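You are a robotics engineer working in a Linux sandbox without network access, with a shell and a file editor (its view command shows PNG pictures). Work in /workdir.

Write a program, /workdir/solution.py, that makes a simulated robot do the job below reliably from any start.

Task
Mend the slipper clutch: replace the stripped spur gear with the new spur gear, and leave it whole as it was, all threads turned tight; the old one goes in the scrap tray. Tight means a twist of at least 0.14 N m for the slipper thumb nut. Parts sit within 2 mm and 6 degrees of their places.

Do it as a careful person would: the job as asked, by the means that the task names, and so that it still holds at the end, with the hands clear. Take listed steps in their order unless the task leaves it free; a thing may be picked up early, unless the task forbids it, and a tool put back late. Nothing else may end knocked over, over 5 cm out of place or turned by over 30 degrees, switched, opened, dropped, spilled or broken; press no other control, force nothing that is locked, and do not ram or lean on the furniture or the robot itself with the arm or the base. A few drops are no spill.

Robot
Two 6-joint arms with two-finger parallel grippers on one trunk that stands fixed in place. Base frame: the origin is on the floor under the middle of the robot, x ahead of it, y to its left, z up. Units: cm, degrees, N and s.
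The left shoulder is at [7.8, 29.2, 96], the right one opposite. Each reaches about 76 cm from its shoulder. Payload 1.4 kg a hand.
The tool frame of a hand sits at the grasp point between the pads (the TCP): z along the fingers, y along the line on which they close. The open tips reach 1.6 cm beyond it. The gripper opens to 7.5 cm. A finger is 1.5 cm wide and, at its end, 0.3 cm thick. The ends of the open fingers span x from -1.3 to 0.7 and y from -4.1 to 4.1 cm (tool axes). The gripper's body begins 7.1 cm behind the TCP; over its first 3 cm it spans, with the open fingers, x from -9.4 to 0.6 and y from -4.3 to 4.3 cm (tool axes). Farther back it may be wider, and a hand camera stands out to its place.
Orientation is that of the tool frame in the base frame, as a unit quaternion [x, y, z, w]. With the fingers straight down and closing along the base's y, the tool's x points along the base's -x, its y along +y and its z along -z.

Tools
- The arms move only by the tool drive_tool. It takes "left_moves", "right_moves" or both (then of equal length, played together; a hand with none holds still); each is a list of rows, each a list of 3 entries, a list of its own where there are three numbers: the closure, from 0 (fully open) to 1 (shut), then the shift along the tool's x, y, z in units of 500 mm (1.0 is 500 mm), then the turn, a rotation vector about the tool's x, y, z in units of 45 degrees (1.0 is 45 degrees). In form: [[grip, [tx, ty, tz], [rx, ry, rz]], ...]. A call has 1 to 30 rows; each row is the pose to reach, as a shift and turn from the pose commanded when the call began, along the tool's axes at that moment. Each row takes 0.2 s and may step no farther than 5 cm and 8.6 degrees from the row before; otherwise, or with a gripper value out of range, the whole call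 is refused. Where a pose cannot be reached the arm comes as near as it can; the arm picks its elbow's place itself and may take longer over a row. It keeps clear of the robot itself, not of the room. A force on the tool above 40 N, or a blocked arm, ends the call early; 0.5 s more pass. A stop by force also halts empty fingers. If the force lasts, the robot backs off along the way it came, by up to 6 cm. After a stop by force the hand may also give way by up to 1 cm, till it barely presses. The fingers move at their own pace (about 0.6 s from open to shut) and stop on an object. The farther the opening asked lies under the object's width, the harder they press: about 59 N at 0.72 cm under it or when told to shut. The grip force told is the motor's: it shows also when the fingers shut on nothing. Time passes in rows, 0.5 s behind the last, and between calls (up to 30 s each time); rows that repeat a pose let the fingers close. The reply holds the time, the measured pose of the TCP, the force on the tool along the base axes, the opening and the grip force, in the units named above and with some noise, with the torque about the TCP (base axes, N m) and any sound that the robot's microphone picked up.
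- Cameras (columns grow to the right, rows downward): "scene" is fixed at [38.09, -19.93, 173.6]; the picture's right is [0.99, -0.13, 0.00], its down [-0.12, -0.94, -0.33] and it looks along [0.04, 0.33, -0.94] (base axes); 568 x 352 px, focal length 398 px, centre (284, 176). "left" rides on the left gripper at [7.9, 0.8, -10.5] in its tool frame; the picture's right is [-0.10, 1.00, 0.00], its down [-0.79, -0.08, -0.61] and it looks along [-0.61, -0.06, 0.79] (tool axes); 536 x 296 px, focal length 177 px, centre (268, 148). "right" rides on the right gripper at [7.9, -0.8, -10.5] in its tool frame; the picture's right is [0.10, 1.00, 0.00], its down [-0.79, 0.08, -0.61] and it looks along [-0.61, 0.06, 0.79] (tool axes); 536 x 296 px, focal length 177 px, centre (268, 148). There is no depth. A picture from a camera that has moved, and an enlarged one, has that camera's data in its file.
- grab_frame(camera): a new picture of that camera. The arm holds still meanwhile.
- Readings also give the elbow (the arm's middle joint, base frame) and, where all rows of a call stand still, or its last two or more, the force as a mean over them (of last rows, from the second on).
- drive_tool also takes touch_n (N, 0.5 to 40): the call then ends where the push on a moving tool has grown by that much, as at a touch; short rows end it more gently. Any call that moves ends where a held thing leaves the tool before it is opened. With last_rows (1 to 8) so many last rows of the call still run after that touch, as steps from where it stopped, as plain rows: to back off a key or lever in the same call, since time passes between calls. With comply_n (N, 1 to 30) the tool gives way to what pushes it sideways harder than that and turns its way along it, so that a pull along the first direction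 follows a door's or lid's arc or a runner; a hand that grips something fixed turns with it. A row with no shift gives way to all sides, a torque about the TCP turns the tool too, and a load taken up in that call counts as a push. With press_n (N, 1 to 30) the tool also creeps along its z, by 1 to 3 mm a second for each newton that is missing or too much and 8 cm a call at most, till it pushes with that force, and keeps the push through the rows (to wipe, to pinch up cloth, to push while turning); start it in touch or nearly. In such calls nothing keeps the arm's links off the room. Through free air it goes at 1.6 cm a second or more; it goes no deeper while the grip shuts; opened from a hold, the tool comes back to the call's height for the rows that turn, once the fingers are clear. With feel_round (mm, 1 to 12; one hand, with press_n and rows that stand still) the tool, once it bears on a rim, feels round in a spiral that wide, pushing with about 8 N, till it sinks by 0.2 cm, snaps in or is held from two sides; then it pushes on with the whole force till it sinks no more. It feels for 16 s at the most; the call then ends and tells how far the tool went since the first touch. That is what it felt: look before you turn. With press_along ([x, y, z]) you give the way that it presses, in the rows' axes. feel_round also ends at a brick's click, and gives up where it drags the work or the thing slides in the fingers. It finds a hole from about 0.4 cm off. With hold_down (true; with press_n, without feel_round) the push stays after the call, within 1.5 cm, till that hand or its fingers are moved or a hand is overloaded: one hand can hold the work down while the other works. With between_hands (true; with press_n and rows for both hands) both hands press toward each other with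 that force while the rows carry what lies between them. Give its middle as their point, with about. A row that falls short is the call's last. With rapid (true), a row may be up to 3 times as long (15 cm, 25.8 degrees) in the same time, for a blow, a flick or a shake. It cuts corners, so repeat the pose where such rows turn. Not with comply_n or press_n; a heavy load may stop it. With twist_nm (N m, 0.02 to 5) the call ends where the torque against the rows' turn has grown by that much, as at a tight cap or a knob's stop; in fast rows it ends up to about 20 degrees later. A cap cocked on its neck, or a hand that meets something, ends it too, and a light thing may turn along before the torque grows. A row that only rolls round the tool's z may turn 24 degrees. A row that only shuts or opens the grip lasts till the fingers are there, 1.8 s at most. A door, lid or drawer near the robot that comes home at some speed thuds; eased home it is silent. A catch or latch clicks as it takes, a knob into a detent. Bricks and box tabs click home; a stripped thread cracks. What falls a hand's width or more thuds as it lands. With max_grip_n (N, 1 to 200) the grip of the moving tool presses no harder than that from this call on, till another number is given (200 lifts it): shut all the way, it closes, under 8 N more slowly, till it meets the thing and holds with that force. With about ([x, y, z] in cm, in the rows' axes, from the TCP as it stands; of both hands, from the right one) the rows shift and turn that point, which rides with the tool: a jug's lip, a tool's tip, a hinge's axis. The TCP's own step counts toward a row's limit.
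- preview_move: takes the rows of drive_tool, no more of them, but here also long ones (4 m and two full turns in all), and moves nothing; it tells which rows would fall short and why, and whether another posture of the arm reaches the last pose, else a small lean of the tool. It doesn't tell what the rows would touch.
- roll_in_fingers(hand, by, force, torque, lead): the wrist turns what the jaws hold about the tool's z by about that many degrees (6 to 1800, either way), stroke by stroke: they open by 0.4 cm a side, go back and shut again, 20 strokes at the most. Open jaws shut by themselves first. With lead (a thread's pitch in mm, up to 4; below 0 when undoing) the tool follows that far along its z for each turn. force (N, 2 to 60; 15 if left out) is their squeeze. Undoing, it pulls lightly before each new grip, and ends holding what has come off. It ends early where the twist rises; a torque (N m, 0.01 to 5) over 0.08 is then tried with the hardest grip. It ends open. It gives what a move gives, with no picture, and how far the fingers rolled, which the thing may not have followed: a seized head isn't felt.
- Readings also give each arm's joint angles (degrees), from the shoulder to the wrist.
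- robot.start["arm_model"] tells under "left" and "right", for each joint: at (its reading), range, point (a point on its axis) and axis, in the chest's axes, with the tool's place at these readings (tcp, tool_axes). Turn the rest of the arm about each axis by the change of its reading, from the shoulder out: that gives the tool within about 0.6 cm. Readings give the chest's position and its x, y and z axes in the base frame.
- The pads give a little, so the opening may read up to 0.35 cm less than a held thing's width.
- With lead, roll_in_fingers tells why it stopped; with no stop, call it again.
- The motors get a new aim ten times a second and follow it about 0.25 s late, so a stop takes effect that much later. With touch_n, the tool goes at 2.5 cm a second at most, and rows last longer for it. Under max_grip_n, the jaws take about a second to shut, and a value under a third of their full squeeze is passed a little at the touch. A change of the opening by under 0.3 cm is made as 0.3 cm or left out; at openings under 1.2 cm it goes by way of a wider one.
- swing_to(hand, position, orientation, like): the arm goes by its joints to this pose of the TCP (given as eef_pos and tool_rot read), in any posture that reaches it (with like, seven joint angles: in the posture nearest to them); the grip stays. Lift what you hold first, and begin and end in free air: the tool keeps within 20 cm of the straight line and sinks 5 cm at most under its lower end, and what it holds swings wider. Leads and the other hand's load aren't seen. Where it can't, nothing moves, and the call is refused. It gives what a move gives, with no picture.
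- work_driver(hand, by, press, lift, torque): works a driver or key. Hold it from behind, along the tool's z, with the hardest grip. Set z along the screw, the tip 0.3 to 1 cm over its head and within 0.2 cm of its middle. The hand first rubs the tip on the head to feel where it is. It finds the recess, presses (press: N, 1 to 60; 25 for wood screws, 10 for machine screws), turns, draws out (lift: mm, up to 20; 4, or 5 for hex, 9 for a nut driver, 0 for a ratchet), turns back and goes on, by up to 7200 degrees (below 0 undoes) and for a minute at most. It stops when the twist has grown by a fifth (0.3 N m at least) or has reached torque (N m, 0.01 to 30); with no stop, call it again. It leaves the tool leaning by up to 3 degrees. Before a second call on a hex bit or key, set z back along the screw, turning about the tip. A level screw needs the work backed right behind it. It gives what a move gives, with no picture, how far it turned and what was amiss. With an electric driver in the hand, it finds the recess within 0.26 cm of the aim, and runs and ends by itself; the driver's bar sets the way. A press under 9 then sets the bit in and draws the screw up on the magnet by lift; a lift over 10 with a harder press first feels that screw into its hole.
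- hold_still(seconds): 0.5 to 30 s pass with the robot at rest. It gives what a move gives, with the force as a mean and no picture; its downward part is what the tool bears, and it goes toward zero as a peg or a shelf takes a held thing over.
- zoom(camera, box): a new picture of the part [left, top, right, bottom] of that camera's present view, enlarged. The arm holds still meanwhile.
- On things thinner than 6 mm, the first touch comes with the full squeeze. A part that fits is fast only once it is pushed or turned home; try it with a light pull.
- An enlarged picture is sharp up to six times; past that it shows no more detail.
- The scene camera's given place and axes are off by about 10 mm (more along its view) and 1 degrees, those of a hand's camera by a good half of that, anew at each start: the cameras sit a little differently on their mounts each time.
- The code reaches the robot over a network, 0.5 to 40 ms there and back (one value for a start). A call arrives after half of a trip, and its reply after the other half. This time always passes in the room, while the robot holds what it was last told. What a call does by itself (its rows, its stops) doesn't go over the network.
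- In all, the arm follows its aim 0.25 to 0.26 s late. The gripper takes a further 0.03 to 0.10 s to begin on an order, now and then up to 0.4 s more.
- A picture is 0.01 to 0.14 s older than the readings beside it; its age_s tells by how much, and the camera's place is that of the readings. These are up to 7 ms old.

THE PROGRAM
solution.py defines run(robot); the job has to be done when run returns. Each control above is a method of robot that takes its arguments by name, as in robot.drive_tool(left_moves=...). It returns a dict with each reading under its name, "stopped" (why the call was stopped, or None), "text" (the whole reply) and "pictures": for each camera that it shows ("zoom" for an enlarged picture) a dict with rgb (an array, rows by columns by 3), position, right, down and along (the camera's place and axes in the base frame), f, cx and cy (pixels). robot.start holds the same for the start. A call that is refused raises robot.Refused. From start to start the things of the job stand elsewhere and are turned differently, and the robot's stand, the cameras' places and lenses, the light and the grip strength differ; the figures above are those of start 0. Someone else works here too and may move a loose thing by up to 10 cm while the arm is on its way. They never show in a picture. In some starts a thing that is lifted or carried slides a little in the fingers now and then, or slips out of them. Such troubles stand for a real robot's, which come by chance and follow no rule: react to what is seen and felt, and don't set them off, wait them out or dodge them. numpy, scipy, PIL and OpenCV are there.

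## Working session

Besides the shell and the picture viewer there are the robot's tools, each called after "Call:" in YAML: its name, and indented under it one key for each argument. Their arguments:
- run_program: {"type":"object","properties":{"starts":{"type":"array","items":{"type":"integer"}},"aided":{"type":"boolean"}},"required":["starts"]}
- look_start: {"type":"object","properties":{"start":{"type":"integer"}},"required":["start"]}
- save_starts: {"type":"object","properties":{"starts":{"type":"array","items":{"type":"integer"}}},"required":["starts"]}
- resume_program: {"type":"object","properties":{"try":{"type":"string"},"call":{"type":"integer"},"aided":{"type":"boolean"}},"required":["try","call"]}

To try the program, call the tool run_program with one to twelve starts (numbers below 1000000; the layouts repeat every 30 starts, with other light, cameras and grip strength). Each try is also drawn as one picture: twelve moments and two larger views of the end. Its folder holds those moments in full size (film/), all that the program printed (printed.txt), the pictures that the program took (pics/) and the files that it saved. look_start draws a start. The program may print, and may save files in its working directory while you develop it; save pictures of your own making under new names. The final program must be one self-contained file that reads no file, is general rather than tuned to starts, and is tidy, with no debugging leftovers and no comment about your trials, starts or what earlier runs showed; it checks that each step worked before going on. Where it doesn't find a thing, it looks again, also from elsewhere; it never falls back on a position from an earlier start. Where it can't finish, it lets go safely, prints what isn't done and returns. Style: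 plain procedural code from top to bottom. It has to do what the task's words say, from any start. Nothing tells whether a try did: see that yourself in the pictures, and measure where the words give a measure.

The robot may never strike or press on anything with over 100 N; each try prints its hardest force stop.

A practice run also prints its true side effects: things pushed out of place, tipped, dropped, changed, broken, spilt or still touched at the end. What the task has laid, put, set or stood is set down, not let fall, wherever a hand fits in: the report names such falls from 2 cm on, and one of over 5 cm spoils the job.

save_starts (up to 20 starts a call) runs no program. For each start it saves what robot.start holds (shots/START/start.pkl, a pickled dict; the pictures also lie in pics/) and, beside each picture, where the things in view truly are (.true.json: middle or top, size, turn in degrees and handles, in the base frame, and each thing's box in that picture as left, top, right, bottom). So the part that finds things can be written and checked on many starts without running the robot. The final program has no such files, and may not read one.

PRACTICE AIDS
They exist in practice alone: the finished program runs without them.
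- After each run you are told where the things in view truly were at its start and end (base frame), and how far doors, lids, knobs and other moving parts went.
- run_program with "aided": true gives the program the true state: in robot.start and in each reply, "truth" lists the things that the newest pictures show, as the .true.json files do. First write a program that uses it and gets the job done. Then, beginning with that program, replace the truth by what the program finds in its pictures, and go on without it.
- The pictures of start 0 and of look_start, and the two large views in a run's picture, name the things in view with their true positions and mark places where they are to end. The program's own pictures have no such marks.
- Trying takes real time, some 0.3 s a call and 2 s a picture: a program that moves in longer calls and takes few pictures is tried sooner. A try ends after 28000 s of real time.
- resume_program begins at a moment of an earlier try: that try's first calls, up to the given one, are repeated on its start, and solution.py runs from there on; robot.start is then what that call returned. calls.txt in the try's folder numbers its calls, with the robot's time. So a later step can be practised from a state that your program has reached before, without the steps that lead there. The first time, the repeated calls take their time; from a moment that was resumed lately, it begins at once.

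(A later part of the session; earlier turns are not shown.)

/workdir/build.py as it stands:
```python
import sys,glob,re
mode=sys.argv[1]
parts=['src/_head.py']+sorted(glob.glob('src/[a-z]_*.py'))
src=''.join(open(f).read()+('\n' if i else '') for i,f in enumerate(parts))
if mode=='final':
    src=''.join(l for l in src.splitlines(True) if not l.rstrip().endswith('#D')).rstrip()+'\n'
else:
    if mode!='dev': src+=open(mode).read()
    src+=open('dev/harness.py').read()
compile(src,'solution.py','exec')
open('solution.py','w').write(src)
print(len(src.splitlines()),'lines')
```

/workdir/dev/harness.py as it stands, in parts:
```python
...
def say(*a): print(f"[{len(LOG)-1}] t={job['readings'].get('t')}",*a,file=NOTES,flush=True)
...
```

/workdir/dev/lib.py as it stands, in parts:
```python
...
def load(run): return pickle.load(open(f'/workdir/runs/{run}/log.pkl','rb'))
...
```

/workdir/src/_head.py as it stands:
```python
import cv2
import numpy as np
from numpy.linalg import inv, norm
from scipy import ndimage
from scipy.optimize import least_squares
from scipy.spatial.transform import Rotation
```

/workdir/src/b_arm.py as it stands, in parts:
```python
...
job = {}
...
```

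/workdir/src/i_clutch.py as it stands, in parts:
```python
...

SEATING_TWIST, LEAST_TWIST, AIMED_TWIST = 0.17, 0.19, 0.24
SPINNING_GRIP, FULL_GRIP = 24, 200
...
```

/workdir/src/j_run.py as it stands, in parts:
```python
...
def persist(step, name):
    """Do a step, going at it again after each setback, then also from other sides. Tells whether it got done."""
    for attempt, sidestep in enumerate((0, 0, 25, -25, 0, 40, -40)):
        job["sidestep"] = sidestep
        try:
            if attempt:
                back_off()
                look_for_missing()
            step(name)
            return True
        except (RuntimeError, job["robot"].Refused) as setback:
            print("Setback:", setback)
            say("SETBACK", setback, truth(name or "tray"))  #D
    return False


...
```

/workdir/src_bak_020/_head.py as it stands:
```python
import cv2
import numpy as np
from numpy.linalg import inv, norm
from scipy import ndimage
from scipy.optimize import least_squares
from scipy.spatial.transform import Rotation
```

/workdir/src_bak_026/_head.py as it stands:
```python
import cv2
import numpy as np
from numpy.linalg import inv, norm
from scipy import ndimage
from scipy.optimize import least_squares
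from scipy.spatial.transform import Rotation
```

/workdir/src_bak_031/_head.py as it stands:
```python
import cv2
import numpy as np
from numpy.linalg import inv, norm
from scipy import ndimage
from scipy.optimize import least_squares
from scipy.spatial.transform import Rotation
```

```bash
cd /workdir; grep -h DROP runs/034_*/notes.txt | cut -c1-140; grep -h "on shaft\|height" runs/034_start60/notes.txt | tail -12 | cut -c1-140
```

```text
[167] t=298.2 DROP <old gear [0.64, 1.34, 12.3] y-43 t0> -> <old gear [6.51, 6.51, 0.4] y12 t0> 0.0
[164] t=293.8 DROP <old gear [11.1, 1.63, 11.4] y-78 t2> -> <old gear [12.8, 1.48, 0.8] y-78 t0> 0.0
[263] t=393.5 DROP <plate [-0.99, 8.63, 3.4] y-33 t1> -> <plate [-0.99, 8.63, 0.6] y-33 t0> 0.0
[205] t=337.9 DROP <new gear [2.83, -7.07, 11.9] y146 t0> -> <new gear [2.69, -7.07, 0.4] y146 t0> 0.03
[283] t=406.6 DROP <plate [-0.0, 0.99, 10.3] y-47 t1> -> <plate [-0.0, 0.99, 7.9] y-46 t0> 0.49
[362] t=483.8 DROP <nut [-0.0, 0.99, 10.9] y-12 t0> -> <nut [-0.0, 0.99, 10.9] y-12 t0> 1.94
[147] t=271.5 DROP <plate [12.37, -8.84, 11.7] y-65 t1> -> <plate [12.37, -8.98, 0.6] y-66 t0> 0.0
[233] t=353.7 DROP <plate [9.9, -5.8, 6.4] y-61 t1> -> <plate [9.62, -5.66, 0.6] y-61 t0> 0.0
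[98] t=217.2 DROP <nut [-4.31, -6.86, 6.1] y-23 t0> -> <nut [-4.31, -6.86, 0.5] y-23 t0> 0.0
[221] t=349.4 DROP <new gear [0.0, 0.99, 9.9] y129 t1> -> <new gear [0.0, 0.99, 6.9] y125 t0> 0.5
[330] t=450.1 DROP <nut [0.07, 0.92, 12.1] y-3 t0> -> <nut [0.0, 0.99, 10.9] y-2 t0> 0.0
[148] t=273.4 DROP <plate [-0.99, 8.77, 9.7] y-35 t1> -> <plate [-0.99, 8.77, 0.6] y-35 t0> 0.0
[260] t=381.9 DROP <plate [-0.0, 0.99, 10.6] y-46 t1> -> <plate [-0.0, 0.99, 7.9] y-43 t0> 0.0
[339] t=456.7 DROP <nut [-0.0, 0.99, 11.3] y-19 t0> -> <nut [-0.0, 0.99, 10.9] y-23 t0> 1.91
[176] t=300.9 DROP <old gear [14.92, 2.9, 2.5] y-75 t0> -> <old gear [14.92, 2.9, 0.8] y-75 t0> 0.0
[303] t=432.4 DROP <spring [-8.49, 9.05, 3.6] y-33 t1> -> <spring [-8.49, 9.05, 0.6] y-33 t0> 0.0
[376] t=503.7 DROP <nut [-5.44, -6.43, 7.0] y-3 t0> -> <nut [-5.44, -6.29, 0.5] y-3 t0> 0.0
[417] t=537.2 DROP <nut [0.07, 1.06, 11.8] y47 t0> -> <nut [0.07, 1.06, 10.9] y47 t0> 0.0
[120] t=243.2 DROP <spring [-10.54, 7.14, 11.7] y-30 t0> -> <spring [-10.61, 7.07, 0.6] y-30 t0> 0.0
[211] t=347.0 DROP <new gear [0.21, 0.21, 13.4] y124 t0> -> <new gear [2.12, -7.78, 0.6] y120 t5> 0.0
[348] t=482.5 DROP <spring [-0.0, 0.99, 12.1] y-38 t0> -> <spring [0.07, 0.92, 9.1] y-42 t0> 0.0
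[313] t=460.1 height spring 0.79 0.03
[318] t=463.1 on shaft plate [0.046 0.976 7.3  ] 0.76 <plate [0.07, 1.06, 7.9] y-44 t0>
[318] t=463.1 on shaft spring [0.091 1.004 9.17 ] 0.82 <spring [0.14, 1.13, 9.8] y-46 t0>
[318] t=463.1 height spring 0.06 0.02
[330] t=471.4 on shaft plate [0.085 1.046 7.3  ] 0.76 <plate [0.07, 1.06, 7.9] y-44 t0>
[343] t=482.2 on shaft plate [0.027 1.003 7.3  ] 0.77 <plate [0.07, 1.06, 7.9] y-44 t0>
[343] t=482.2 on shaft spring [0.092 1.03  8.45 ] 0.68 <spring [0.07, 1.06, 9.1] y-46 t0>
[343] t=482.2 height spring 0.09 0.01
[360] t=496.2 on shaft plate [0.041 1.014 7.3  ] 0.8 <plate [0.07, 1.06, 7.9] y-44 t0>
[444] t=750.4 on shaft plate [0.056 1.066 7.3  ] 0.74 <plate [0.07, 1.06, 7.9] y-47 t0>
[444] t=750.4 on shaft nut [0.006 1.029 9.75 ] 0.81 <nut [0.07, 1.06, 10.3] y-62 t0>
[444] t=750.4 height nut -0.06 0.03
```

```bash
cd /workdir && cat > /tmp/snd.py <<'E'
import pickle,glob,collections,re
C=collections.Counter();mx=[]
for f in sorted(glob.glob('runs/033_*/log.pkl')):
    L=pickle.load(open(f,'rb'));m=0
    for i,(n,k,r) in enumerate(L):
        for key in r:
            if 'sound' in key or 'heard' in key or 'micro' in key: C[(key,str(r[key])[:60])]+=1
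        if 'left_wrist_force' in r: m=max(m,sum(x*x for x in r['left_wrist_force'])**.5)
    mx.append(round(m,1))
print(C,mx)
E
python3 /tmp/snd.py; grep -h tighten runs/033_*/notes.txt | cut -c18-150; du -sh runs; df -h /workdir | tail -1
```

```text
Counter() [14.6, 13.1, 11.6, 9.0, 11.1, 14.3, 8.2, 8.1, 13.2, 13.3, 8.7, 12.9]
hten 0.07 [0.17 0.23 0.25 0.36] <nut [0.0, 0.99, 10.3] y-62 t0> <trans [-2.47, 1.06, 5.3] y-45 t0>
hten 0.07 [-0.02  0.1   0.13  0.19  0.24  0.21  0.28  0.35] <nut [-0.07, 0.92, 10.3] y-45 t0> <trans [-2.47, 0.92, 5.3] y-45 t0>
hten 0.06 [0.275 0.215 0.195 0.365] <nut [-0.0, 0.99, 10.3] y-54 t0> <trans [-2.4, 0.99, 5.4] y-45 t0>
hten 0.06 [0.09 0.28 0.27 0.25 0.29] <nut [-0.0, 0.99, 10.3] y-25 t0> <trans [-2.4, 0.99, 5.4] y-45 t0>
hten 0.06 [0.175 0.275 0.275 0.295] <nut [0.0, 0.99, 10.3] y-52 t0> <trans [-2.4, 0.99, 5.4] y-45 t0>
hten 0.08 [ 0.07  0.08  0.11  0.04  0.13 -0.02  0.11  0.18  0.17  0.18  0.12  0.16  0.19  0.11  0.18  0.32  0.2   0.21  0.24] <nut [0
hten 0.06 [0.31 0.18 0.4  0.27] <nut [-0.07, 1.06, 10.3] y-52 t0> <trans [-2.47, 1.06, 5.4] y-45 t0>
hten 0.06 [0.13 0.24 0.24 0.28 0.24] <nut [-0.0, 0.99, 10.3] y-66 t0> <trans [-2.47, 1.06, 5.3] y-45 t0>
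hten 0.06 [0.06 0.11 0.21 0.18 0.15 0.28 0.25 0.26 0.27] <nut [0.07, 1.06, 10.3] y-31 t0> <trans [-2.33, 1.06, 5.3] y-45 t0>
hten 0.06 [0.3  0.17 0.25 0.29] <nut [0.07, 1.06, 10.3] y-55 t0> <trans [-2.33, 1.06, 5.3] y-45 t0>
hten 0.06 [0.13 0.31 0.26 0.25 0.28] <nut [0.07, 1.06, 10.3] y-59 t0> <trans [-2.33, 1.06, 5.4] y-45 t0>
hten 0.06 [0.18 0.21 0.17 0.19 0.27 0.24 0.4 ] <nut [-0.0, 0.99, 10.3] y-56 t0> <trans [-2.47, 1.06, 5.4] y-45 t0>
5.4G	runs
/dev/vda        252G  6.9G   75G   9% /
```

```bash
cd /workdir && grep -E "stroke|tighten|seated nut" runs/033_start38/notes.txt | tail -5 | cut -c1-260; grep -E "seated nut" runs/033_start38/notes.txt; cat > /tmp/q2.py <<'E'
import pickle,sys
L=pickle.load(open(sys.argv[1]+'/log.pkl','rb'))
for i in range(int(sys.argv[2]),int(sys.argv[3])):
    n,k,r=L[i]
    if n!='drive_tool': continue
    T=[t for t in r.get('truth',[]) if 'thumb' in t['name'] and 'centre' in t]
    print(i,r.get('left_gripper_force'),r.get('left_joint angles')[-1],r.get('left_torque'),r.get('left_wrist_force'),T[0]['yaw'] if T else '')
E
n=$(grep tighten runs/033_start38/notes.txt | sed 's/^\[\([0-9]*\).*/\1/'); python3 /tmp/q2.py runs/033_start38 $((n-24)) $((n+2))
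```

```text
[424] t=698.7 stroke 1834 False 0.07 <nut [0.07, 1.06, 10.4] y123 t0>
[428] t=711.7 stroke 1978 False 0.11 <nut [-0.0, 0.99, 10.4] y-21 t0>
[432] t=727.0 stroke 2121 False 0.09 <nut [0.07, 1.06, 10.3] y-164 t0>
[436] t=735.5 stroke 2134 True -0.02 <nut [-0.0, 0.99, 10.3] y-177 t0>
[458] t=756.3 tighten 0.08 [ 0.07  0.08  0.11  0.04  0.13 -0.02  0.11  0.18  0.17  0.18  0.12  0.16  0.19  0.11  0.18  0.32  0.2   0.21  0.24] <nut [0.07, 1.06, 10.3] y152 t0> <trans [-2.33, 1.06, 5.3] y-45 t0>
[369] t=510.4 seated nut [ 0.006  0.958 10.436] <nut [0.07, 1.06, 10.9] y-165 t0> <trans [-2.4, 0.99, 5.4] y-45 t0>
434 0.0 71.1 [-0.06, -0.04, -0.03] [-7.4, 3.0, -1.4] -164.0
435 42.4 71.0 [-0.07, -0.02, -0.03] [-2.3, 1.1, -0.6] -164.0
436 42.3 57.7 [-0.04, -0.1, -0.02] [-3.0, 1.9, -1.0] -177.0
437 0.1 57.8 [-0.04, -0.03, -0.02] [-1.8, 1.5, -0.9] -177.0
438 0.0 71.5 [-0.04, -0.03, -0.05] [-6.1, 3.4, -0.5] -177.0
439 53.8 71.4 [-0.18, -0.19, 0.0] [-0.2, 0.6, 1.4] -177.0
440 53.7 68.3 [0.26, 0.24, 0.15] [8.5, -4.1, 1.5] 180.0
441 53.9 65.6 [0.14, 0.15, 0.16] [7.9, -4.3, 0.5] 178.0
442 54.1 62.7 [0.09, 0.04, 0.19] [4.5, -2.6, -1.4] 175.0
443 54.0 60.5 [0.04, -0.03, 0.12] [2.9, -0.5, -1.7] 173.0
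444 54.1 58.0 [0.11, 0.13, 0.21] [6.8, -5.2, 1.8] 171.0
445 53.9 55.5 [0.03, -0.04, 0.06] [3.1, -1.0, 1.6] 171.0
446 54.4 52.3 [0.09, 0.1, 0.19] [10.1, -4.4, 2.3] 170.0
447 54.0 49.4 [0.12, 0.1, 0.26] [9.6, -4.3, 1.1] 170.0
448 53.8 46.8 [0.21, 0.19, 0.25] [11.1, -4.5, 1.6] 169.0
449 54.4 44.2 [0.16, 0.01, 0.26] [5.0, -1.6, 0.1] 167.0
450 54.0 42.1 [0.05, 0.02, 0.2] [6.1, -3.0, 0.3] 166.0
451 54.0 39.9 [0.01, -0.1, 0.24] [3.3, -1.5, -1.0] 164.0
452 53.7 37.5 [0.06, 0.0, 0.27] [1.0, -0.9, -1.9] 162.0
453 54.0 35.5 [-0.06, -0.02, 0.19] [3.4, -0.8, -0.9] 160.0
454 54.0 33.8 [-0.14, -0.09, 0.26] [7.5, -2.6, 2.3] 158.0
455 53.9 32.0 [0.07, -0.08, 0.4] [-1.4, 0.0, -1.6] 156.0
456 54.0 30.5 [0.14, 0.01, 0.28] [8.2, -3.3, 1.0] 155.0
457 53.6 28.8 [0.08, 0.01, 0.29] [5.3, -2.8, 0.8] 154.0
458 54.2 27.3 [-0.13, -0.06, 0.32] [2.0, -0.2, 0.0] 152.0
459 0.1 25.7 [0.04, 0.07, 0.01] [9.8, -4.1, 1.0] 152.0
```

```bash
cd /workdir && cat > /tmp/q3.py <<'E'
import pickle,glob,re,numpy as np
pts=[]
for r in sorted(glob.glob('runs/031_*')+glob.glob('runs/033_*')+glob.glob('runs/034_*')):
    N=open(r+'/notes.txt').read()
    s=re.findall(r'\[(\d+)\].*seated nut.*?<nut.*? y(-?\d+)',N);t=re.findall(r'\[(\d+)\].* tighten (\S+)',N)
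    if not s or not t: continue
    L=pickle.load(open(r+'/log.pkl','rb'))
    tot=0;prev=None;rows=[]
    for i in range(int(s[-1][0]),int(t[-1][0])+1):
        n,k,rp=L[i]
        T=[x for x in rp.get('truth',[]) if 'thumb' in x['name'] and 'centre' in x]
        if n!='drive_tool' or not T: continue
        y=T[0]['yaw']
        if prev is not None: tot+=(prev-y+30)%360-30
        prev=y
        if rp['left_gripper_force']>10 and 'max_grip_n' not in k and tot>2000: rows.append((tot,rp['left_torque'][2]-float(t[-1][1])))
    print(r[5:],'total',tot,end=' | ');pts+=rows
pts=np.array(pts);print()
for a in range(2140,2240,6):
    m=(pts[:,0]>=a)&(pts[:,0]<a+6)
    if m.sum(): print(a,m.sum(),round(pts[m,1].mean(),3),round(pts[m,1].std(),3))
E
python3 /tmp/q3.py
```

```text
031_start14 total 2201.0 | 031_start17 total 2204.0 | 031_start19 total 2201.0 | 031_start20 total 2200.0 | 031_start23 total 2206.0 | 031_start24 total 2205.0 | 031_start26 total 2205.0 | 031_start27 total 2205.0 | 031_start28 total 2204.0 | 031_start6 total 2206.0 | 031_start7 total 2206.0 | 033_start30 total 2200.0 | 033_start31 total 2202.0 | 033_start32 total 2200.0 | 033_start33 total 2196.0 | 033_start34 total 2204.0 | 033_start38 total 2203.0 | 033_start39 total 2205.0 | 033_start43 total 2205.0 | 033_start48 total 2201.0 | 033_start51 total 2202.0 | 033_start52 total 2205.0 | 033_start55 total 2204.0 | 034_start60 total 2203.0 | 034_start61 total 2200.0 | 034_start62 total 2204.0 | 034_start63 total 2203.0 | 034_start65 total 2198.0 | 034_start67 total 2210.0 | 
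2158 1 0.01 0.0
2170 2 -0.015 0.085
2176 3 0.023 0.102
2182 14 0.071 0.114
2188 46 0.069 0.131
2194 86 0.166 0.11
2200 80 0.259 0.052
2206 7 0.294 0.098
```

```bash
cd /workdir && sed -i 's/AIMED_TWIST = 0.17, 0.19, 0.24/AIMED_TWIST = 0.17, 0.2, 0.27/' src/i_clutch.py && sed -i 's/except (RuntimeError, job\["robot"\].Refused)/except (RuntimeError, ValueError, job["robot"].Refused)/' src/j_run.py && python3 -c "import numpy as np; print(np.__version__, issubclass(np.linalg.LinAlgError, ValueError))" && python3 build.py dev && rm -rf runs/00* runs/01*
```

```text
2.3.5 True
1918 lines
```

Call:
run_program:
  starts: [70,71,72,74,75,76,77,79,80,83,84,89]
  aided: true

```text
start 70: the program ran to its end; ended at 726 s after 422 calls; force stops 0; side effects: none; picture: runs/035_start70/film.png
truly, at the start (base frame, cm): new spur gear middle [42.3, -13.2, 76.4], turned -80.0 degrees; outer slipper plate middle [45.0, 6.2, 84.5], turned -45.0 degrees; slipper thumb nut middle [45.0, 6.2, 86.9], turned -45.0 degrees; stripped spur gear middle [45.0, 6.2, 83.5], turned -45.0 degrees; scrap tray top [57.1, -3.0, 77.0], turned -45.0 degrees; transmission middle [43.3, 7.9, 81.9], turned -45.0 degrees; repair board middle [44.3, 5.4, 76.2], turned -45.0 degrees; scrap tray middle [57.1, -3.0, 77.8], turned -45.0 degrees
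truly, at the end (base frame, cm): new spur gear middle [45.0, 6.2, 83.5], turned -48.0 degrees; outer slipper plate middle [45.0, 6.2, 84.5], turned -48.0 degrees; slipper spring middle [45.0, 6.2, 85.7], turned -44.0 degrees; slipper thumb nut middle [45.0, 6.2, 86.9], turned -54.0 degrees; stripped spur gear middle [56.2, -2.5, 77.4], turned -21.0 degrees; scrap tray top [57.1, -3.0, 77.0], turned -45.0 degrees; transmission middle [43.3, 7.9, 81.9], turned -45.0 degrees; repair board middle [44.3, 5.4, 76.2], turned -45.0 degrees
The nut holds against a twist of 0.28 N m.

start 71: the program ran to its end; ended at 684 s after 392 calls; force stops 0; side effects: none; picture: runs/035_start71/film.png
truly, at the start (base frame, cm): new spur gear middle [42.6, -2.9, 77.0], turned 66.0 degrees; outer slipper plate middle [45.0, 13.2, 84.5], turned -45.0 degrees; slipper thumb nut middle [45.0, 13.2, 86.9], turned -45.0 degrees; stripped spur gear middle [45.0, 13.2, 83.5], turned -45.0 degrees; scrap tray top [57.1, 4.0, 77.0], turned -45.0 degrees; transmission middle [43.3, 14.9, 81.9], turned -45.0 degrees; repair board middle [44.3, 12.5, 76.2], turned -45.0 degrees; scrap tray middle [57.1, 4.0, 77.8], turned -45.0 degrees; slipper leaflet middle [62.1, 39.3, 88.3], turned -62.0 degrees
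truly, at the end (base frame, cm): new spur gear middle [45.1, 13.2, 83.5], turned 78.0 degrees; outer slipper plate middle [45.1, 13.2, 84.5], turned -50.0 degrees; slipper spring middle [45.1, 13.2, 85.7], turned -39.0 degrees; slipper thumb nut middle [45.1, 13.2, 86.9], turned -75.0 degrees; stripped spur gear middle [56.9, 4.1, 77.4], turned -25.0 degrees; scrap tray top [57.1, 4.0, 77.0], turned -45.0 degrees; transmission middle [43.4, 14.9, 81.9], turned -45.0 degrees; repair board middle [44.3, 12.5, 76.2], turned -45.0 degrees; slipper leaflet middle [62.1, 39.3, 88.3], turned -62.0 degrees
The nut holds against a twist of 0.30 N m.

start 72: the program ran to its end; ended at 667 s after 388 calls; force stops 0; side effects: none; picture: runs/035_start72/film.png
truly, at the start (base frame, cm): new spur gear middle [47.7, -6.3, 77.0], turned 21.0 degrees; outer slipper plate middle [45.0, 13.2, 84.5], turned -45.0 degrees; slipper thumb nut middle [45.0, 13.2, 86.9], turned -45.0 degrees; stripped spur gear middle [45.0, 13.2, 83.5], turned -45.0 degrees; scrap tray top [57.1, 4.0, 77.0], turned -45.0 degrees; transmission middle [43.3, 14.9, 81.9], turned -45.0 degrees; repair board middle [44.3, 12.5, 76.2], turned -45.0 degrees; scrap tray middle [57.1, 4.0, 77.8], turned -45.0 degrees; slipper leaflet middle [65.5, 36.3, 88.3], turned -55.0 degrees
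truly, at the end (base frame, cm): new spur gear middle [45.0, 13.2, 83.5], turned 32.0 degrees; outer slipper plate middle [45.0, 13.2, 84.5], turned -47.0 degrees; slipper spring middle [45.0, 13.2, 85.7], turned -42.0 degrees; slipper thumb nut middle [45.1, 13.2, 86.9], turned -66.0 degrees; stripped spur gear middle [56.9, 4.2, 77.4], turned -24.0 degrees; scrap tray top [57.1, 4.0, 77.0], turned -45.0 degrees; transmission middle [43.4, 15.0, 81.9], turned -45.0 degrees; repair board middle [44.3, 12.5, 76.2], turned -45.0 degrees
The nut holds against a twist of 0.28 N m.

start 74: the program ran to its end; ended at 681 s after 393 calls; force stops 0; side effects: none; picture: runs/035_start74/film.png
truly, at the start (base frame, cm): new spur gear middle [37.2, -13.2, 76.9], turned 80.0 degrees; outer slipper plate middle [41.5, 2.6, 84.5], turned -45.0 degrees; slipper thumb nut middle [41.5, 2.6, 86.9], turned -45.0 degrees; stripped spur gear middle [41.5, 2.6, 83.5], turned -45.0 degrees; scrap tray top [53.5, -6.6, 77.0], turned -45.0 degrees; transmission middle [39.8, 4.3, 81.9], turned -45.0 degrees; repair board middle [40.8, 1.9, 76.2], turned -45.0 degrees; scrap tray middle [53.5, -6.6, 77.8], turned -45.0 degrees; slipper leaflet middle [62.6, 27.8, 88.3], turned -36.0 degrees
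truly, at the end (base frame, cm): new spur gear middle [41.6, 2.6, 83.5], turned 106.0 degrees; outer slipper plate middle [41.6, 2.6, 84.5], turned -47.0 degrees; slipper spring middle [41.6, 2.6, 85.7], turned -54.0 degrees; slipper thumb nut middle [41.5, 2.6, 86.9], turned -42.0 degrees; stripped spur gear middle [53.2, -6.2, 77.4], turned -75.0 degrees; scrap tray top [53.5, -6.6, 77.0], turned -45.0 degrees; transmission middle [39.8, 4.3, 81.9], turned -45.0 degrees; repair board middle [40.8, 1.9, 76.2], turned -45.0 degrees; slipper leaflet middle [62.6, 27.8, 88.3], turned -36.0 degrees
The nut holds against a twist of 0.29 N m.

start 75: the program ran to its end; ended at 698 s after 397 calls; force stops 0; side effects: none; picture: runs/035_start75/film.png
truly, at the start (base frame, cm): new spur gear middle [36.8, 2.7, 77.0], turned 69.0 degrees; outer slipper plate middle [45.0, 6.2, 84.5], turned -45.0 degrees; slipper thumb nut middle [45.0, 6.2, 86.9], turned -45.0 degrees; stripped spur gear middle [45.0, 6.2, 83.5], turned -45.0 degrees; scrap tray top [57.1, -3.0, 77.0], turned -45.0 degrees; transmission middle [43.3, 7.9, 81.9], turned -45.0 degrees; repair board middle [44.3, 5.4, 76.2], turned -45.0 degrees; scrap tray middle [57.1, -3.0, 77.8], turned -45.0 degrees
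truly, at the end (base frame, cm): new spur gear middle [45.1, 6.1, 83.5], turned 116.0 degrees; outer slipper plate middle [45.1, 6.1, 84.5], turned -45.0 degrees; slipper spring middle [45.1, 6.2, 85.7], turned -52.0 degrees; slipper thumb nut middle [45.1, 6.1, 86.9], turned -78.0 degrees; stripped spur gear middle [56.8, -2.9, 77.4], turned -15.0 degrees; scrap tray top [57.1, -3.0, 77.0], turned -45.0 degrees; transmission middle [43.4, 7.9, 81.9], turned -45.0 degrees; repair board middle [44.3, 5.4, 76.2], turned -45.0 degrees
The nut holds against a twist of 0.30 N m.

start 76: the program ran to its end; ended at 723 s after 433 calls; force stops 0; side effects: none; picture: runs/035_start76/film.png
truly, at the start (base frame, cm): inner slipper plate middle [41.5, 9.7, 82.7], turned -45.0 degrees; new spur gear middle [46.7, 16.6, 77.0], turned 33.0 degrees; outer slipper plate middle [41.5, 9.7, 84.5], turned -45.0 degrees; slipper spring middle [41.5, 9.7, 85.7], turned -45.0 degrees; slipper thumb nut middle [41.5, 9.7, 86.9], turned -45.0 degrees; stripped spur gear middle [41.5, 9.7, 83.5], turned -45.0 degrees; scrap tray top [53.5, 0.5, 77.0], turned -45.0 degrees; transmission middle [39.8, 11.4, 81.9], turned -45.0 degrees; repair board middle [40.8, 9.0, 76.2], turned -45.0 degrees; slipper leaflet middle [61.6, 29.0, 88.3], turned -52.0 degrees; scrap tray middle [53.5, 0.5, 77.8], turned -45.0 degrees
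truly, at the end (base frame, cm): inner slipper plate middle [41.5, 9.6, 82.7], turned -47.0 degrees; new spur gear middle [41.5, 9.7, 83.5], turned 25.0 degrees; outer slipper plate middle [41.5, 9.7, 84.5], turned -133.0 degrees; slipper spring middle [41.5, 9.7, 85.7], turned -53.0 degrees; slipper thumb nut middle [41.5, 9.7, 86.9], turned -46.0 degrees; stripped spur gear middle [52.7, 1.1, 77.4], turned -25.0 degrees; scrap tray top [53.5, 0.5, 77.0], turned -45.0 degrees; transmission middle [39.8, 11.4, 81.9], turned -45.0 degrees; repair board middle [40.8, 9.0, 76.2], turned -45.0 degrees; slipper leaflet middle [61.6, 29.0, 88.3], turned -52.0 degrees
Setback: the plate is not where it was
The nut holds against a twist of 0.32 N m.

start 77: the program ran to its end; ended at 746 s after 441 calls; force stops 0; side effects: none; picture: runs/035_start77/film.png
truly, at the start (base frame, cm): new spur gear middle [47.0, -9.3, 76.7], turned 45.0 degrees; outer slipper plate middle [48.6, 9.7, 84.5], turned -45.0 degrees; slipper thumb nut middle [48.6, 9.7, 86.9], turned -45.0 degrees; stripped spur gear middle [48.6, 9.7, 83.5], turned -45.0 degrees; scrap tray top [60.6, 0.5, 77.0], turned -45.0 degrees; transmission middle [46.9, 11.4, 81.9], turned -45.0 degrees; repair board middle [47.9, 9.0, 76.2], turned -45.0 degrees; scrap tray middle [60.6, 0.5, 77.8], turned -45.0 degrees
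truly, at the end (base frame, cm): inner slipper plate middle [48.6, 9.6, 82.7], turned -44.0 degrees; new spur gear middle [48.6, 9.7, 83.5], turned 72.0 degrees; outer slipper plate middle [48.6, 9.7, 84.5], turned -49.0 degrees; slipper spring middle [48.6, 9.7, 85.7], turned -50.0 degrees; slipper thumb nut middle [48.6, 9.7, 86.9], turned -72.0 degrees; stripped spur gear middle [60.8, 0.4, 77.4], turned -25.0 degrees; scrap tray top [60.6, 0.5, 77.0], turned -45.0 degrees; transmission middle [46.9, 11.4, 81.9], turned -45.0 degrees; repair board middle [47.9, 9.0, 76.2], turned -45.0 degrees
The nut holds against a twist of 0.33 N m.

start 79: the program ran to its end; ended at 678 s after 389 calls; force stops 0; side effects: none; picture: runs/035_start79/film.png
truly, at the start (base frame, cm): new spur gear middle [33.0, 0.2, 77.0], turned 55.0 degrees; outer slipper plate middle [38.0, 13.2, 84.5], turned -45.0 degrees; slipper thumb nut middle [38.0, 13.2, 86.9], turned -45.0 degrees; stripped spur gear middle [38.0, 13.2, 83.5], turned -45.0 degrees; scrap tray top [50.0, 4.0, 77.0], turned -45.0 degrees; transmission middle [36.3, 14.9, 81.9], turned -45.0 degrees; repair board middle [37.3, 12.5, 76.2], turned -45.0 degrees; slipper leaflet middle [58.9, 36.9, 88.3], turned -58.0 degrees; scrap tray middle [50.0, 4.0, 77.8], turned -45.0 degrees
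truly, at the end (base frame, cm): new spur gear middle [38.0, 13.3, 83.5], turned 53.0 degrees; outer slipper plate middle [38.0, 13.3, 84.5], turned -48.0 degrees; slipper spring middle [38.0, 13.3, 85.7], turned -46.0 degrees; slipper thumb nut middle [38.0, 13.3, 86.9], turned -68.0 degrees; stripped spur gear middle [49.8, 4.0, 77.4], turned -25.0 degrees; scrap tray top [50.0, 4.0, 77.0], turned -45.0 degrees; transmission middle [36.3, 15.0, 81.9], turned -45.0 degrees; repair board middle [37.3, 12.5, 76.2], turned -45.0 degrees; slipper leaflet middle [58.9, 36.9, 88.3], turned -58.0 degrees
The nut holds against a twist of 0.29 N m.

start 80: the program ran to its end; ended at 656 s after 378 calls; force stops 0; side effects: none; picture: runs/035_start80/film.png
truly, at the start (base frame, cm): new spur gear middle [51.2, 1.1, 77.0], turned 149.0 degrees; outer slipper plate middle [48.6, 16.8, 84.5], turned -45.0 degrees; slipper thumb nut middle [48.6, 16.8, 86.9], turned -45.0 degrees; stripped spur gear middle [48.6, 16.8, 83.5], turned -45.0 degrees; scrap tray top [60.6, 7.6, 77.0], turned -45.0 degrees; transmission middle [46.9, 18.5, 81.9], turned -45.0 degrees; repair board middle [47.9, 16.1, 76.2], turned -45.0 degrees; scrap tray middle [60.6, 7.6, 77.8], turned -45.0 degrees; slipper leaflet middle [65.4, 40.3, 88.3], turned -30.0 degrees
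truly, at the end (base frame, cm): new spur gear middle [48.6, 16.7, 83.5], turned 156.0 degrees; outer slipper plate middle [48.6, 16.7, 84.5], turned -47.0 degrees; slipper spring middle [48.7, 16.7, 85.7], turned -43.0 degrees; slipper thumb nut middle [48.6, 16.7, 86.9], turned -71.0 degrees; stripped spur gear middle [60.2, 7.5, 77.4], turned -25.0 degrees; scrap tray top [60.6, 7.5, 77.0], turned -45.0 degrees; transmission middle [46.9, 18.5, 81.9], turned -45.0 degrees; repair board middle [47.9, 16.0, 76.2], turned -45.0 degrees; slipper leaflet middle [65.4, 40.3, 88.3], turned -30.0 degrees
The nut holds against a twist of 0.28 N m.

start 83: the program ran to its end; ended at 727 s after 437 calls; force stops 0; side effects: none; picture: runs/035_start83/film.png
truly, at the start (base frame, cm): new spur gear middle [37.4, -6.7, 76.7], turned 164.0 degrees; outer slipper plate middle [45.0, 6.2, 84.5], turned -45.0 degrees; slipper thumb nut middle [45.0, 6.2, 86.9], turned -45.0 degrees; stripped spur gear middle [45.0, 6.2, 83.5], turned -45.0 degrees; scrap tray top [52.9, -5.0, 77.0], turned -42.0 degrees; transmission middle [43.3, 7.9, 81.9], turned -45.0 degrees; repair board middle [44.3, 5.4, 76.2], turned -45.0 degrees; scrap tray middle [52.9, -5.0, 77.8], turned -42.0 degrees; slipper leaflet middle [64.0, 32.5, 88.3], turned -32.0 degrees
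truly, at the end (base frame, cm): new spur gear middle [45.1, 6.1, 83.5], turned -144.0 degrees; outer slipper plate middle [45.1, 6.1, 84.5], turned -47.0 degrees; slipper spring middle [45.1, 6.1, 85.7], turned -49.0 degrees; slipper thumb nut middle [45.1, 6.1, 86.9], turned -71.0 degrees; stripped spur gear middle [52.8, -4.8, 77.4], turned -35.0 degrees; scrap tray top [52.9, -5.0, 77.0], turned -42.0 degrees; transmission middle [43.4, 7.9, 81.9], turned -45.0 degrees; repair board middle [44.3, 5.4, 76.2], turned -45.0 degrees
The nut holds against a twist of 0.30 N m.

start 84: the program ran to its end; ended at 687 s after 411 calls; force stops 0; side effects: none; picture: runs/035_start84/film.png
truly, at the start (base frame, cm): inner slipper plate middle [48.6, 16.8, 82.7], turned -45.0 degrees; new spur gear middle [49.4, 1.0, 77.0], turned 22.0 degrees; outer slipper plate middle [48.6, 16.8, 84.5], turned -45.0 degrees; slipper thumb nut middle [48.6, 16.8, 86.9], turned -45.0 degrees; stripped spur gear middle [48.6, 16.8, 83.5], turned -45.0 degrees; scrap tray top [60.6, 7.6, 77.0], turned -45.0 degrees; transmission middle [46.9, 18.5, 81.9], turned -45.0 degrees; repair board middle [47.9, 16.1, 76.2], turned -45.0 degrees; scrap tray middle [60.6, 7.6, 77.8], turned -45.0 degrees
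truly, at the end (base frame, cm): inner slipper plate middle [48.6, 16.7, 82.7], turned -47.0 degrees; new spur gear middle [48.6, 16.7, 83.5], turned 29.0 degrees; outer slipper plate middle [48.6, 16.7, 84.5], turned -49.0 degrees; slipper spring middle [48.6, 16.7, 85.7], turned -32.0 degrees; slipper thumb nut middle [48.6, 16.7, 86.9], turned -63.0 degrees; stripped spur gear middle [60.6, 7.6, 77.4], turned -31.0 degrees; scrap tray top [60.6, 7.6, 77.0], turned -45.0 degrees; transmission middle [46.9, 18.5, 81.9], turned -45.0 degrees; repair board middle [47.9, 16.0, 76.2], turned -45.0 degrees
The nut holds against a twist of 0.27 N m.

start 89: the program ran to its end; ended at 684 s after 397 calls; force stops 0; side effects: none; picture: runs/035_start89/film.png
truly, at the start (base frame, cm): new spur gear middle [51.2, -3.0, 77.0], turned -44.0 degrees; outer slipper plate middle [48.6, 16.8, 84.5], turned -45.0 degrees; slipper thumb nut middle [48.6, 16.8, 86.9], turned -45.0 degrees; stripped spur gear middle [48.6, 16.8, 83.5], turned -45.0 degrees; scrap tray top [60.6, 7.6, 77.0], turned -45.0 degrees; transmission middle [46.9, 18.5, 81.9], turned -45.0 degrees; repair board middle [47.9, 16.1, 76.2], turned -45.0 degrees; scrap tray middle [60.6, 7.6, 77.8], turned -45.0 degrees; slipper leaflet middle [70.5, 38.5, 88.3], turned -58.0 degrees
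truly, at the end (base frame, cm): new spur gear middle [48.6, 16.7, 83.5], turned -28.0 degrees; outer slipper plate middle [48.6, 16.7, 84.5], turned -34.0 degrees; slipper spring middle [48.6, 16.7, 85.7], turned -66.0 degrees; slipper thumb nut middle [48.6, 16.7, 86.9], turned -62.0 degrees; stripped spur gear middle [60.4, 7.4, 77.4], turned -39.0 degrees; scrap tray top [60.6, 7.5, 77.0], turned -45.0 degrees; transmission middle [46.9, 18.5, 81.9], turned -45.0 degrees; repair board middle [47.9, 16.0, 76.2], turned -45.0 degrees
Setback: the plate is not where it was
The nut holds against a twist of 0.30 N m.
```

```bash
cd /workdir && cat > /tmp/v.py <<'E'
import pickle,re,numpy as np,cv2
r='runs/035_start76'
L=pickle.load(open(r+'/log.pkl','rb'));N=open(r+'/notes.txt').read()
ids=[int(re.findall(p,N)[k]) for p,k in ((r'\[(\d+)\].*loose plate',0),(r'\[(\d+)\].*loose new gear',-1),(r'\[(\d+)\].*on shaft shaft',0),(r'\[(\d+)\].*height nut',-1))]
ims=[np.asarray(L[i][2]['pictures']['zoom']['rgb'])[...,:3] for i in ids]
h=min(i.shape[0] for i in ims);w=min(i.shape[1] for i in ims)
ims=[i[:h,:w] for i in ims]
cv2.imwrite('pics/m.png',np.vstack([np.hstack(ims[:2]),np.hstack(ims[2:])])[...,::-1])
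E
python3 /tmp/v.py
```

```text
(no output)
```

View /workdir/pics/m.png

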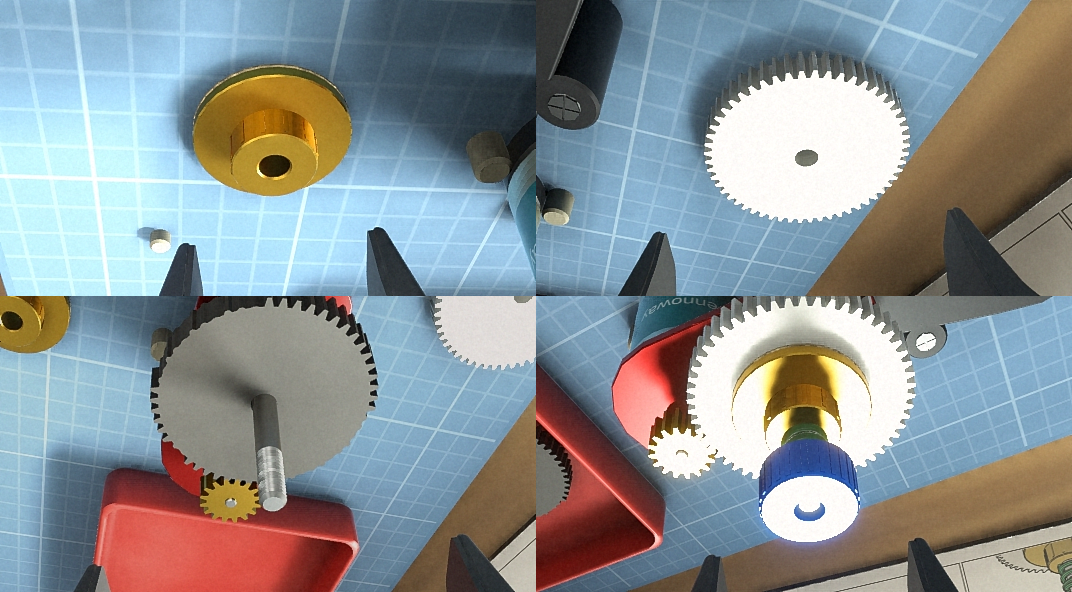

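```bash
cd /workdir && grep -l "eye right" runs/*/notes.txt; cat > dev/exp_right.py <<'E'
_plan=plan_pick;_tp=tray_placing;ONCE=set()
def plan_pick(name):
    if name in('new gear','old gear','plate') and name not in ONCE:
        ONCE.add(name);left=job['left'];job['left']=job['right']
        try:
            pose=job['lying'][name]
            return _plan(name)
        except RuntimeError as e:
            say('RIGHT cannot',name);job['lying'][name]=pose
        finally: job['left']=left
    return _plan(name)
def tray_placing(arm,hold):
    if arm['side']=='left' and 'tray' not in ONCE:
        ONCE.add('tray');return None
    return _tp(arm,hold)
E
python3 build.py dev/exp_right.py
```

```text
1933 lines
```

Call:
run_program:
  starts: [78,100,104,96]
  aided: true

```text
start 78: the program ran to its end; ended at 868 s after 1058 calls; force stops 0; side effects: none; picture: runs/036_start78/film.png
truly, at the start (base frame, cm): new spur gear middle [50.1, 6.2, 77.0], turned -173.0 degrees; outer slipper plate middle [45.0, -0.9, 84.5], turned -45.0 degrees; slipper thumb nut middle [45.0, -0.9, 86.9], turned -45.0 degrees; stripped spur gear middle [45.0, -0.9, 83.5], turned -45.0 degrees; scrap tray top [49.1, -18.0, 77.0], turned 125.0 degrees; transmission middle [43.3, 0.8, 81.9], turned -45.0 degrees; scrap tray middle [49.1, -18.0, 77.8], turned 125.0 degrees; repair board middle [44.3, -1.6, 76.2], turned -45.0 degrees; slipper leaflet middle [66.0, 23.8, 88.3], turned -44.0 degrees
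truly, at the end (base frame, cm): new spur gear middle [45.1, -0.9, 83.5], turned 173.0 degrees; outer slipper plate middle [45.1, -0.9, 84.5], turned -15.0 degrees; slipper spring middle [45.1, -0.9, 85.7], turned -59.0 degrees; slipper thumb nut middle [45.1, -0.9, 86.9], turned -42.0 degrees; stripped spur gear middle [48.0, -17.1, 77.4], turned -58.0 degrees; scrap tray top [49.1, -18.0, 77.0], turned 125.0 degrees; transmission middle [43.4, 0.8, 81.9], turned -45.0 degrees
Setback: the plate is not where it was
The nut holds against a twist of 0.28 N m.

start 100: the program ran to its end; ended at 411 s after 708 calls; force stops 0; side effects: slipper spur is still touched; picture: runs/036_start100/film.png
truly, at the start (base frame, cm): new spur gear middle [42.3, -13.2, 76.4], turned -80.0 degrees; outer slipper plate middle [45.0, 6.2, 84.5], turned -45.0 degrees; slipper thumb nut middle [45.0, 6.2, 86.9], turned -45.0 degrees; stripped spur gear middle [45.0, 6.2, 83.5], turned -45.0 degrees; scrap tray top [57.1, -3.0, 77.0], turned -45.0 degrees; transmission middle [43.3, 7.9, 81.9], turned -45.0 degrees; repair board middle [44.3, 5.4, 76.2], turned -45.0 degrees; scrap tray middle [57.1, -3.0, 77.8], turned -45.0 degrees; slipper leaflet middle [69.3, 28.2, 88.3], turned -40.0 degrees
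truly, at the end (base frame, cm): inner slipper plate middle [45.1, 6.1, 82.7], turned -45.0 degrees; new spur gear middle [31.9, 11.3, 79.7], turned -85.0 degrees; outer slipper plate middle [49.9, 12.6, 77.2], turned -34.0 degrees; slipper spring middle [42.5, 20.1, 77.2], turned -24.0 degrees; slipper thumb nut middle [34.1, 5.4, 77.1], turned -17.0 degrees; stripped spur gear middle [57.2, -3.2, 77.4], turned -17.0 degrees; scrap tray top [57.1, -3.0, 77.0], turned -45.0 degrees; transmission middle [43.3, 7.8, 81.9], turned -45.0 degrees; repair board middle [44.3, 5.4, 76.2], turned -45.0 degrees; scrap tray middle [57.1, -3.0, 77.8], turned -45.0 degrees; slipper leaflet middle [69.3, 28.2, 88.3], turned -40.0 degrees
EXC ^^^^^^
  File "solution.py", line 1853, in persist
    step(name)
    ~~~~^^^^^^
  File "solution.py", line 1813, in fit
    put_on(arm)
    ~~~~~~^^^^^
  File "solution.py", line 1582, in put_on
    name = arm["holds"][0]
           ~~~~~~~~~~~~^^^
TypeError: 'NoneType' object is not subscriptable

start 104: the program ran to its end; ended at 412 s after 986 calls; force stops 0; side effects: slipper spur is still touched; picture: runs/036_start104/film.png
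truly, at the start (base frame, cm): new spur gear middle [37.2, -13.2, 76.9], turned 80.0 degrees; outer slipper plate middle [41.5, 2.6, 84.5], turned -45.0 degrees; slipper thumb nut middle [41.5, 2.6, 86.9], turned -45.0 degrees; stripped spur gear middle [41.5, 2.6, 83.5], turned -45.0 degrees; scrap tray top [53.5, -6.6, 77.0], turned -45.0 degrees; transmission middle [39.8, 4.3, 81.9], turned -45.0 degrees; repair board middle [40.8, 1.9, 76.2], turned -45.0 degrees; scrap tray middle [53.5, -6.6, 77.8], turned -45.0 degrees; slipper leaflet middle [62.6, 27.8, 88.3], turned -36.0 degrees
truly, at the end (base frame, cm): inner slipper plate middle [41.5, 2.6, 82.7], turned -44.0 degrees; new spur gear middle [25.2, 2.7, 80.0], turned 75.0 degrees; slipper spring middle [41.0, 14.4, 77.2], turned -32.0 degrees; slipper thumb nut middle [30.5, 1.7, 77.1], turned 2.0 degrees; stripped spur gear middle [53.4, -6.1, 77.4], turned -75.0 degrees; scrap tray top [53.5, -6.6, 77.0], turned -45.0 degrees; transmission middle [39.8, 4.3, 81.9], turned -45.0 degrees; repair board middle [40.8, 1.9, 76.2], turned -45.0 degrees; scrap tray middle [53.5, -6.6, 77.8], turned -45.0 degrees; slipper leaflet middle [62.6, 27.8, 88.3], turned -36.0 degrees
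EXC ^^^^^^
  File "solution.py", line 1853, in persist
    step(name)
    ~~~~^^^^^^
  File "solution.py", line 1813, in fit
    put_on(arm)
    ~~~~~~^^^^^
  File "solution.py", line 1582, in put_on
    name = arm["holds"][0]
           ~~~~~~~~~~~~^^^
TypeError: 'NoneType' object is not subscriptable

start 96: the program ran to its end; ended at 781 s after 898 calls; force stops 0; side effects: none; picture: runs/036_start96/film.png
truly, at the start (base frame, cm): new spur gear middle [39.4, -6.9, 77.0], turned -72.0 degrees; outer slipper plate middle [45.0, 6.2, 84.5], turned -45.0 degrees; slipper thumb nut middle [45.0, 6.2, 86.9], turned -45.0 degrees; stripped spur gear middle [45.0, 6.2, 83.5], turned -45.0 degrees; scrap tray top [57.1, -3.0, 77.0], turned -45.0 degrees; transmission middle [43.3, 7.9, 81.9], turned -45.0 degrees; repair board middle [44.3, 5.4, 76.2], turned -45.0 degrees; scrap tray middle [57.1, -3.0, 77.8], turned -45.0 degrees; slipper leaflet middle [71.1, 22.4, 88.3], turned -50.0 degrees
truly, at the end (base frame, cm): new spur gear middle [45.1, 6.1, 83.5], turned -72.0 degrees; outer slipper plate middle [45.1, 6.1, 84.5], turned -47.0 degrees; slipper spring middle [45.0, 6.2, 85.7], turned -52.0 degrees; slipper thumb nut middle [45.1, 6.1, 86.9], turned -42.0 degrees; stripped spur gear middle [56.2, -2.6, 77.4], turned -59.0 degrees; scrap tray top [57.1, -3.0, 77.0], turned -45.0 degrees; transmission middle [43.4, 7.9, 81.9], turned -45.0 degrees; repair board middle [44.3, 5.4, 76.2], turned -45.0 degrees
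Setback: the new gear is not where it was
Setback: the nut is not where it was
The nut holds against a twist of 0.27 N m.
```

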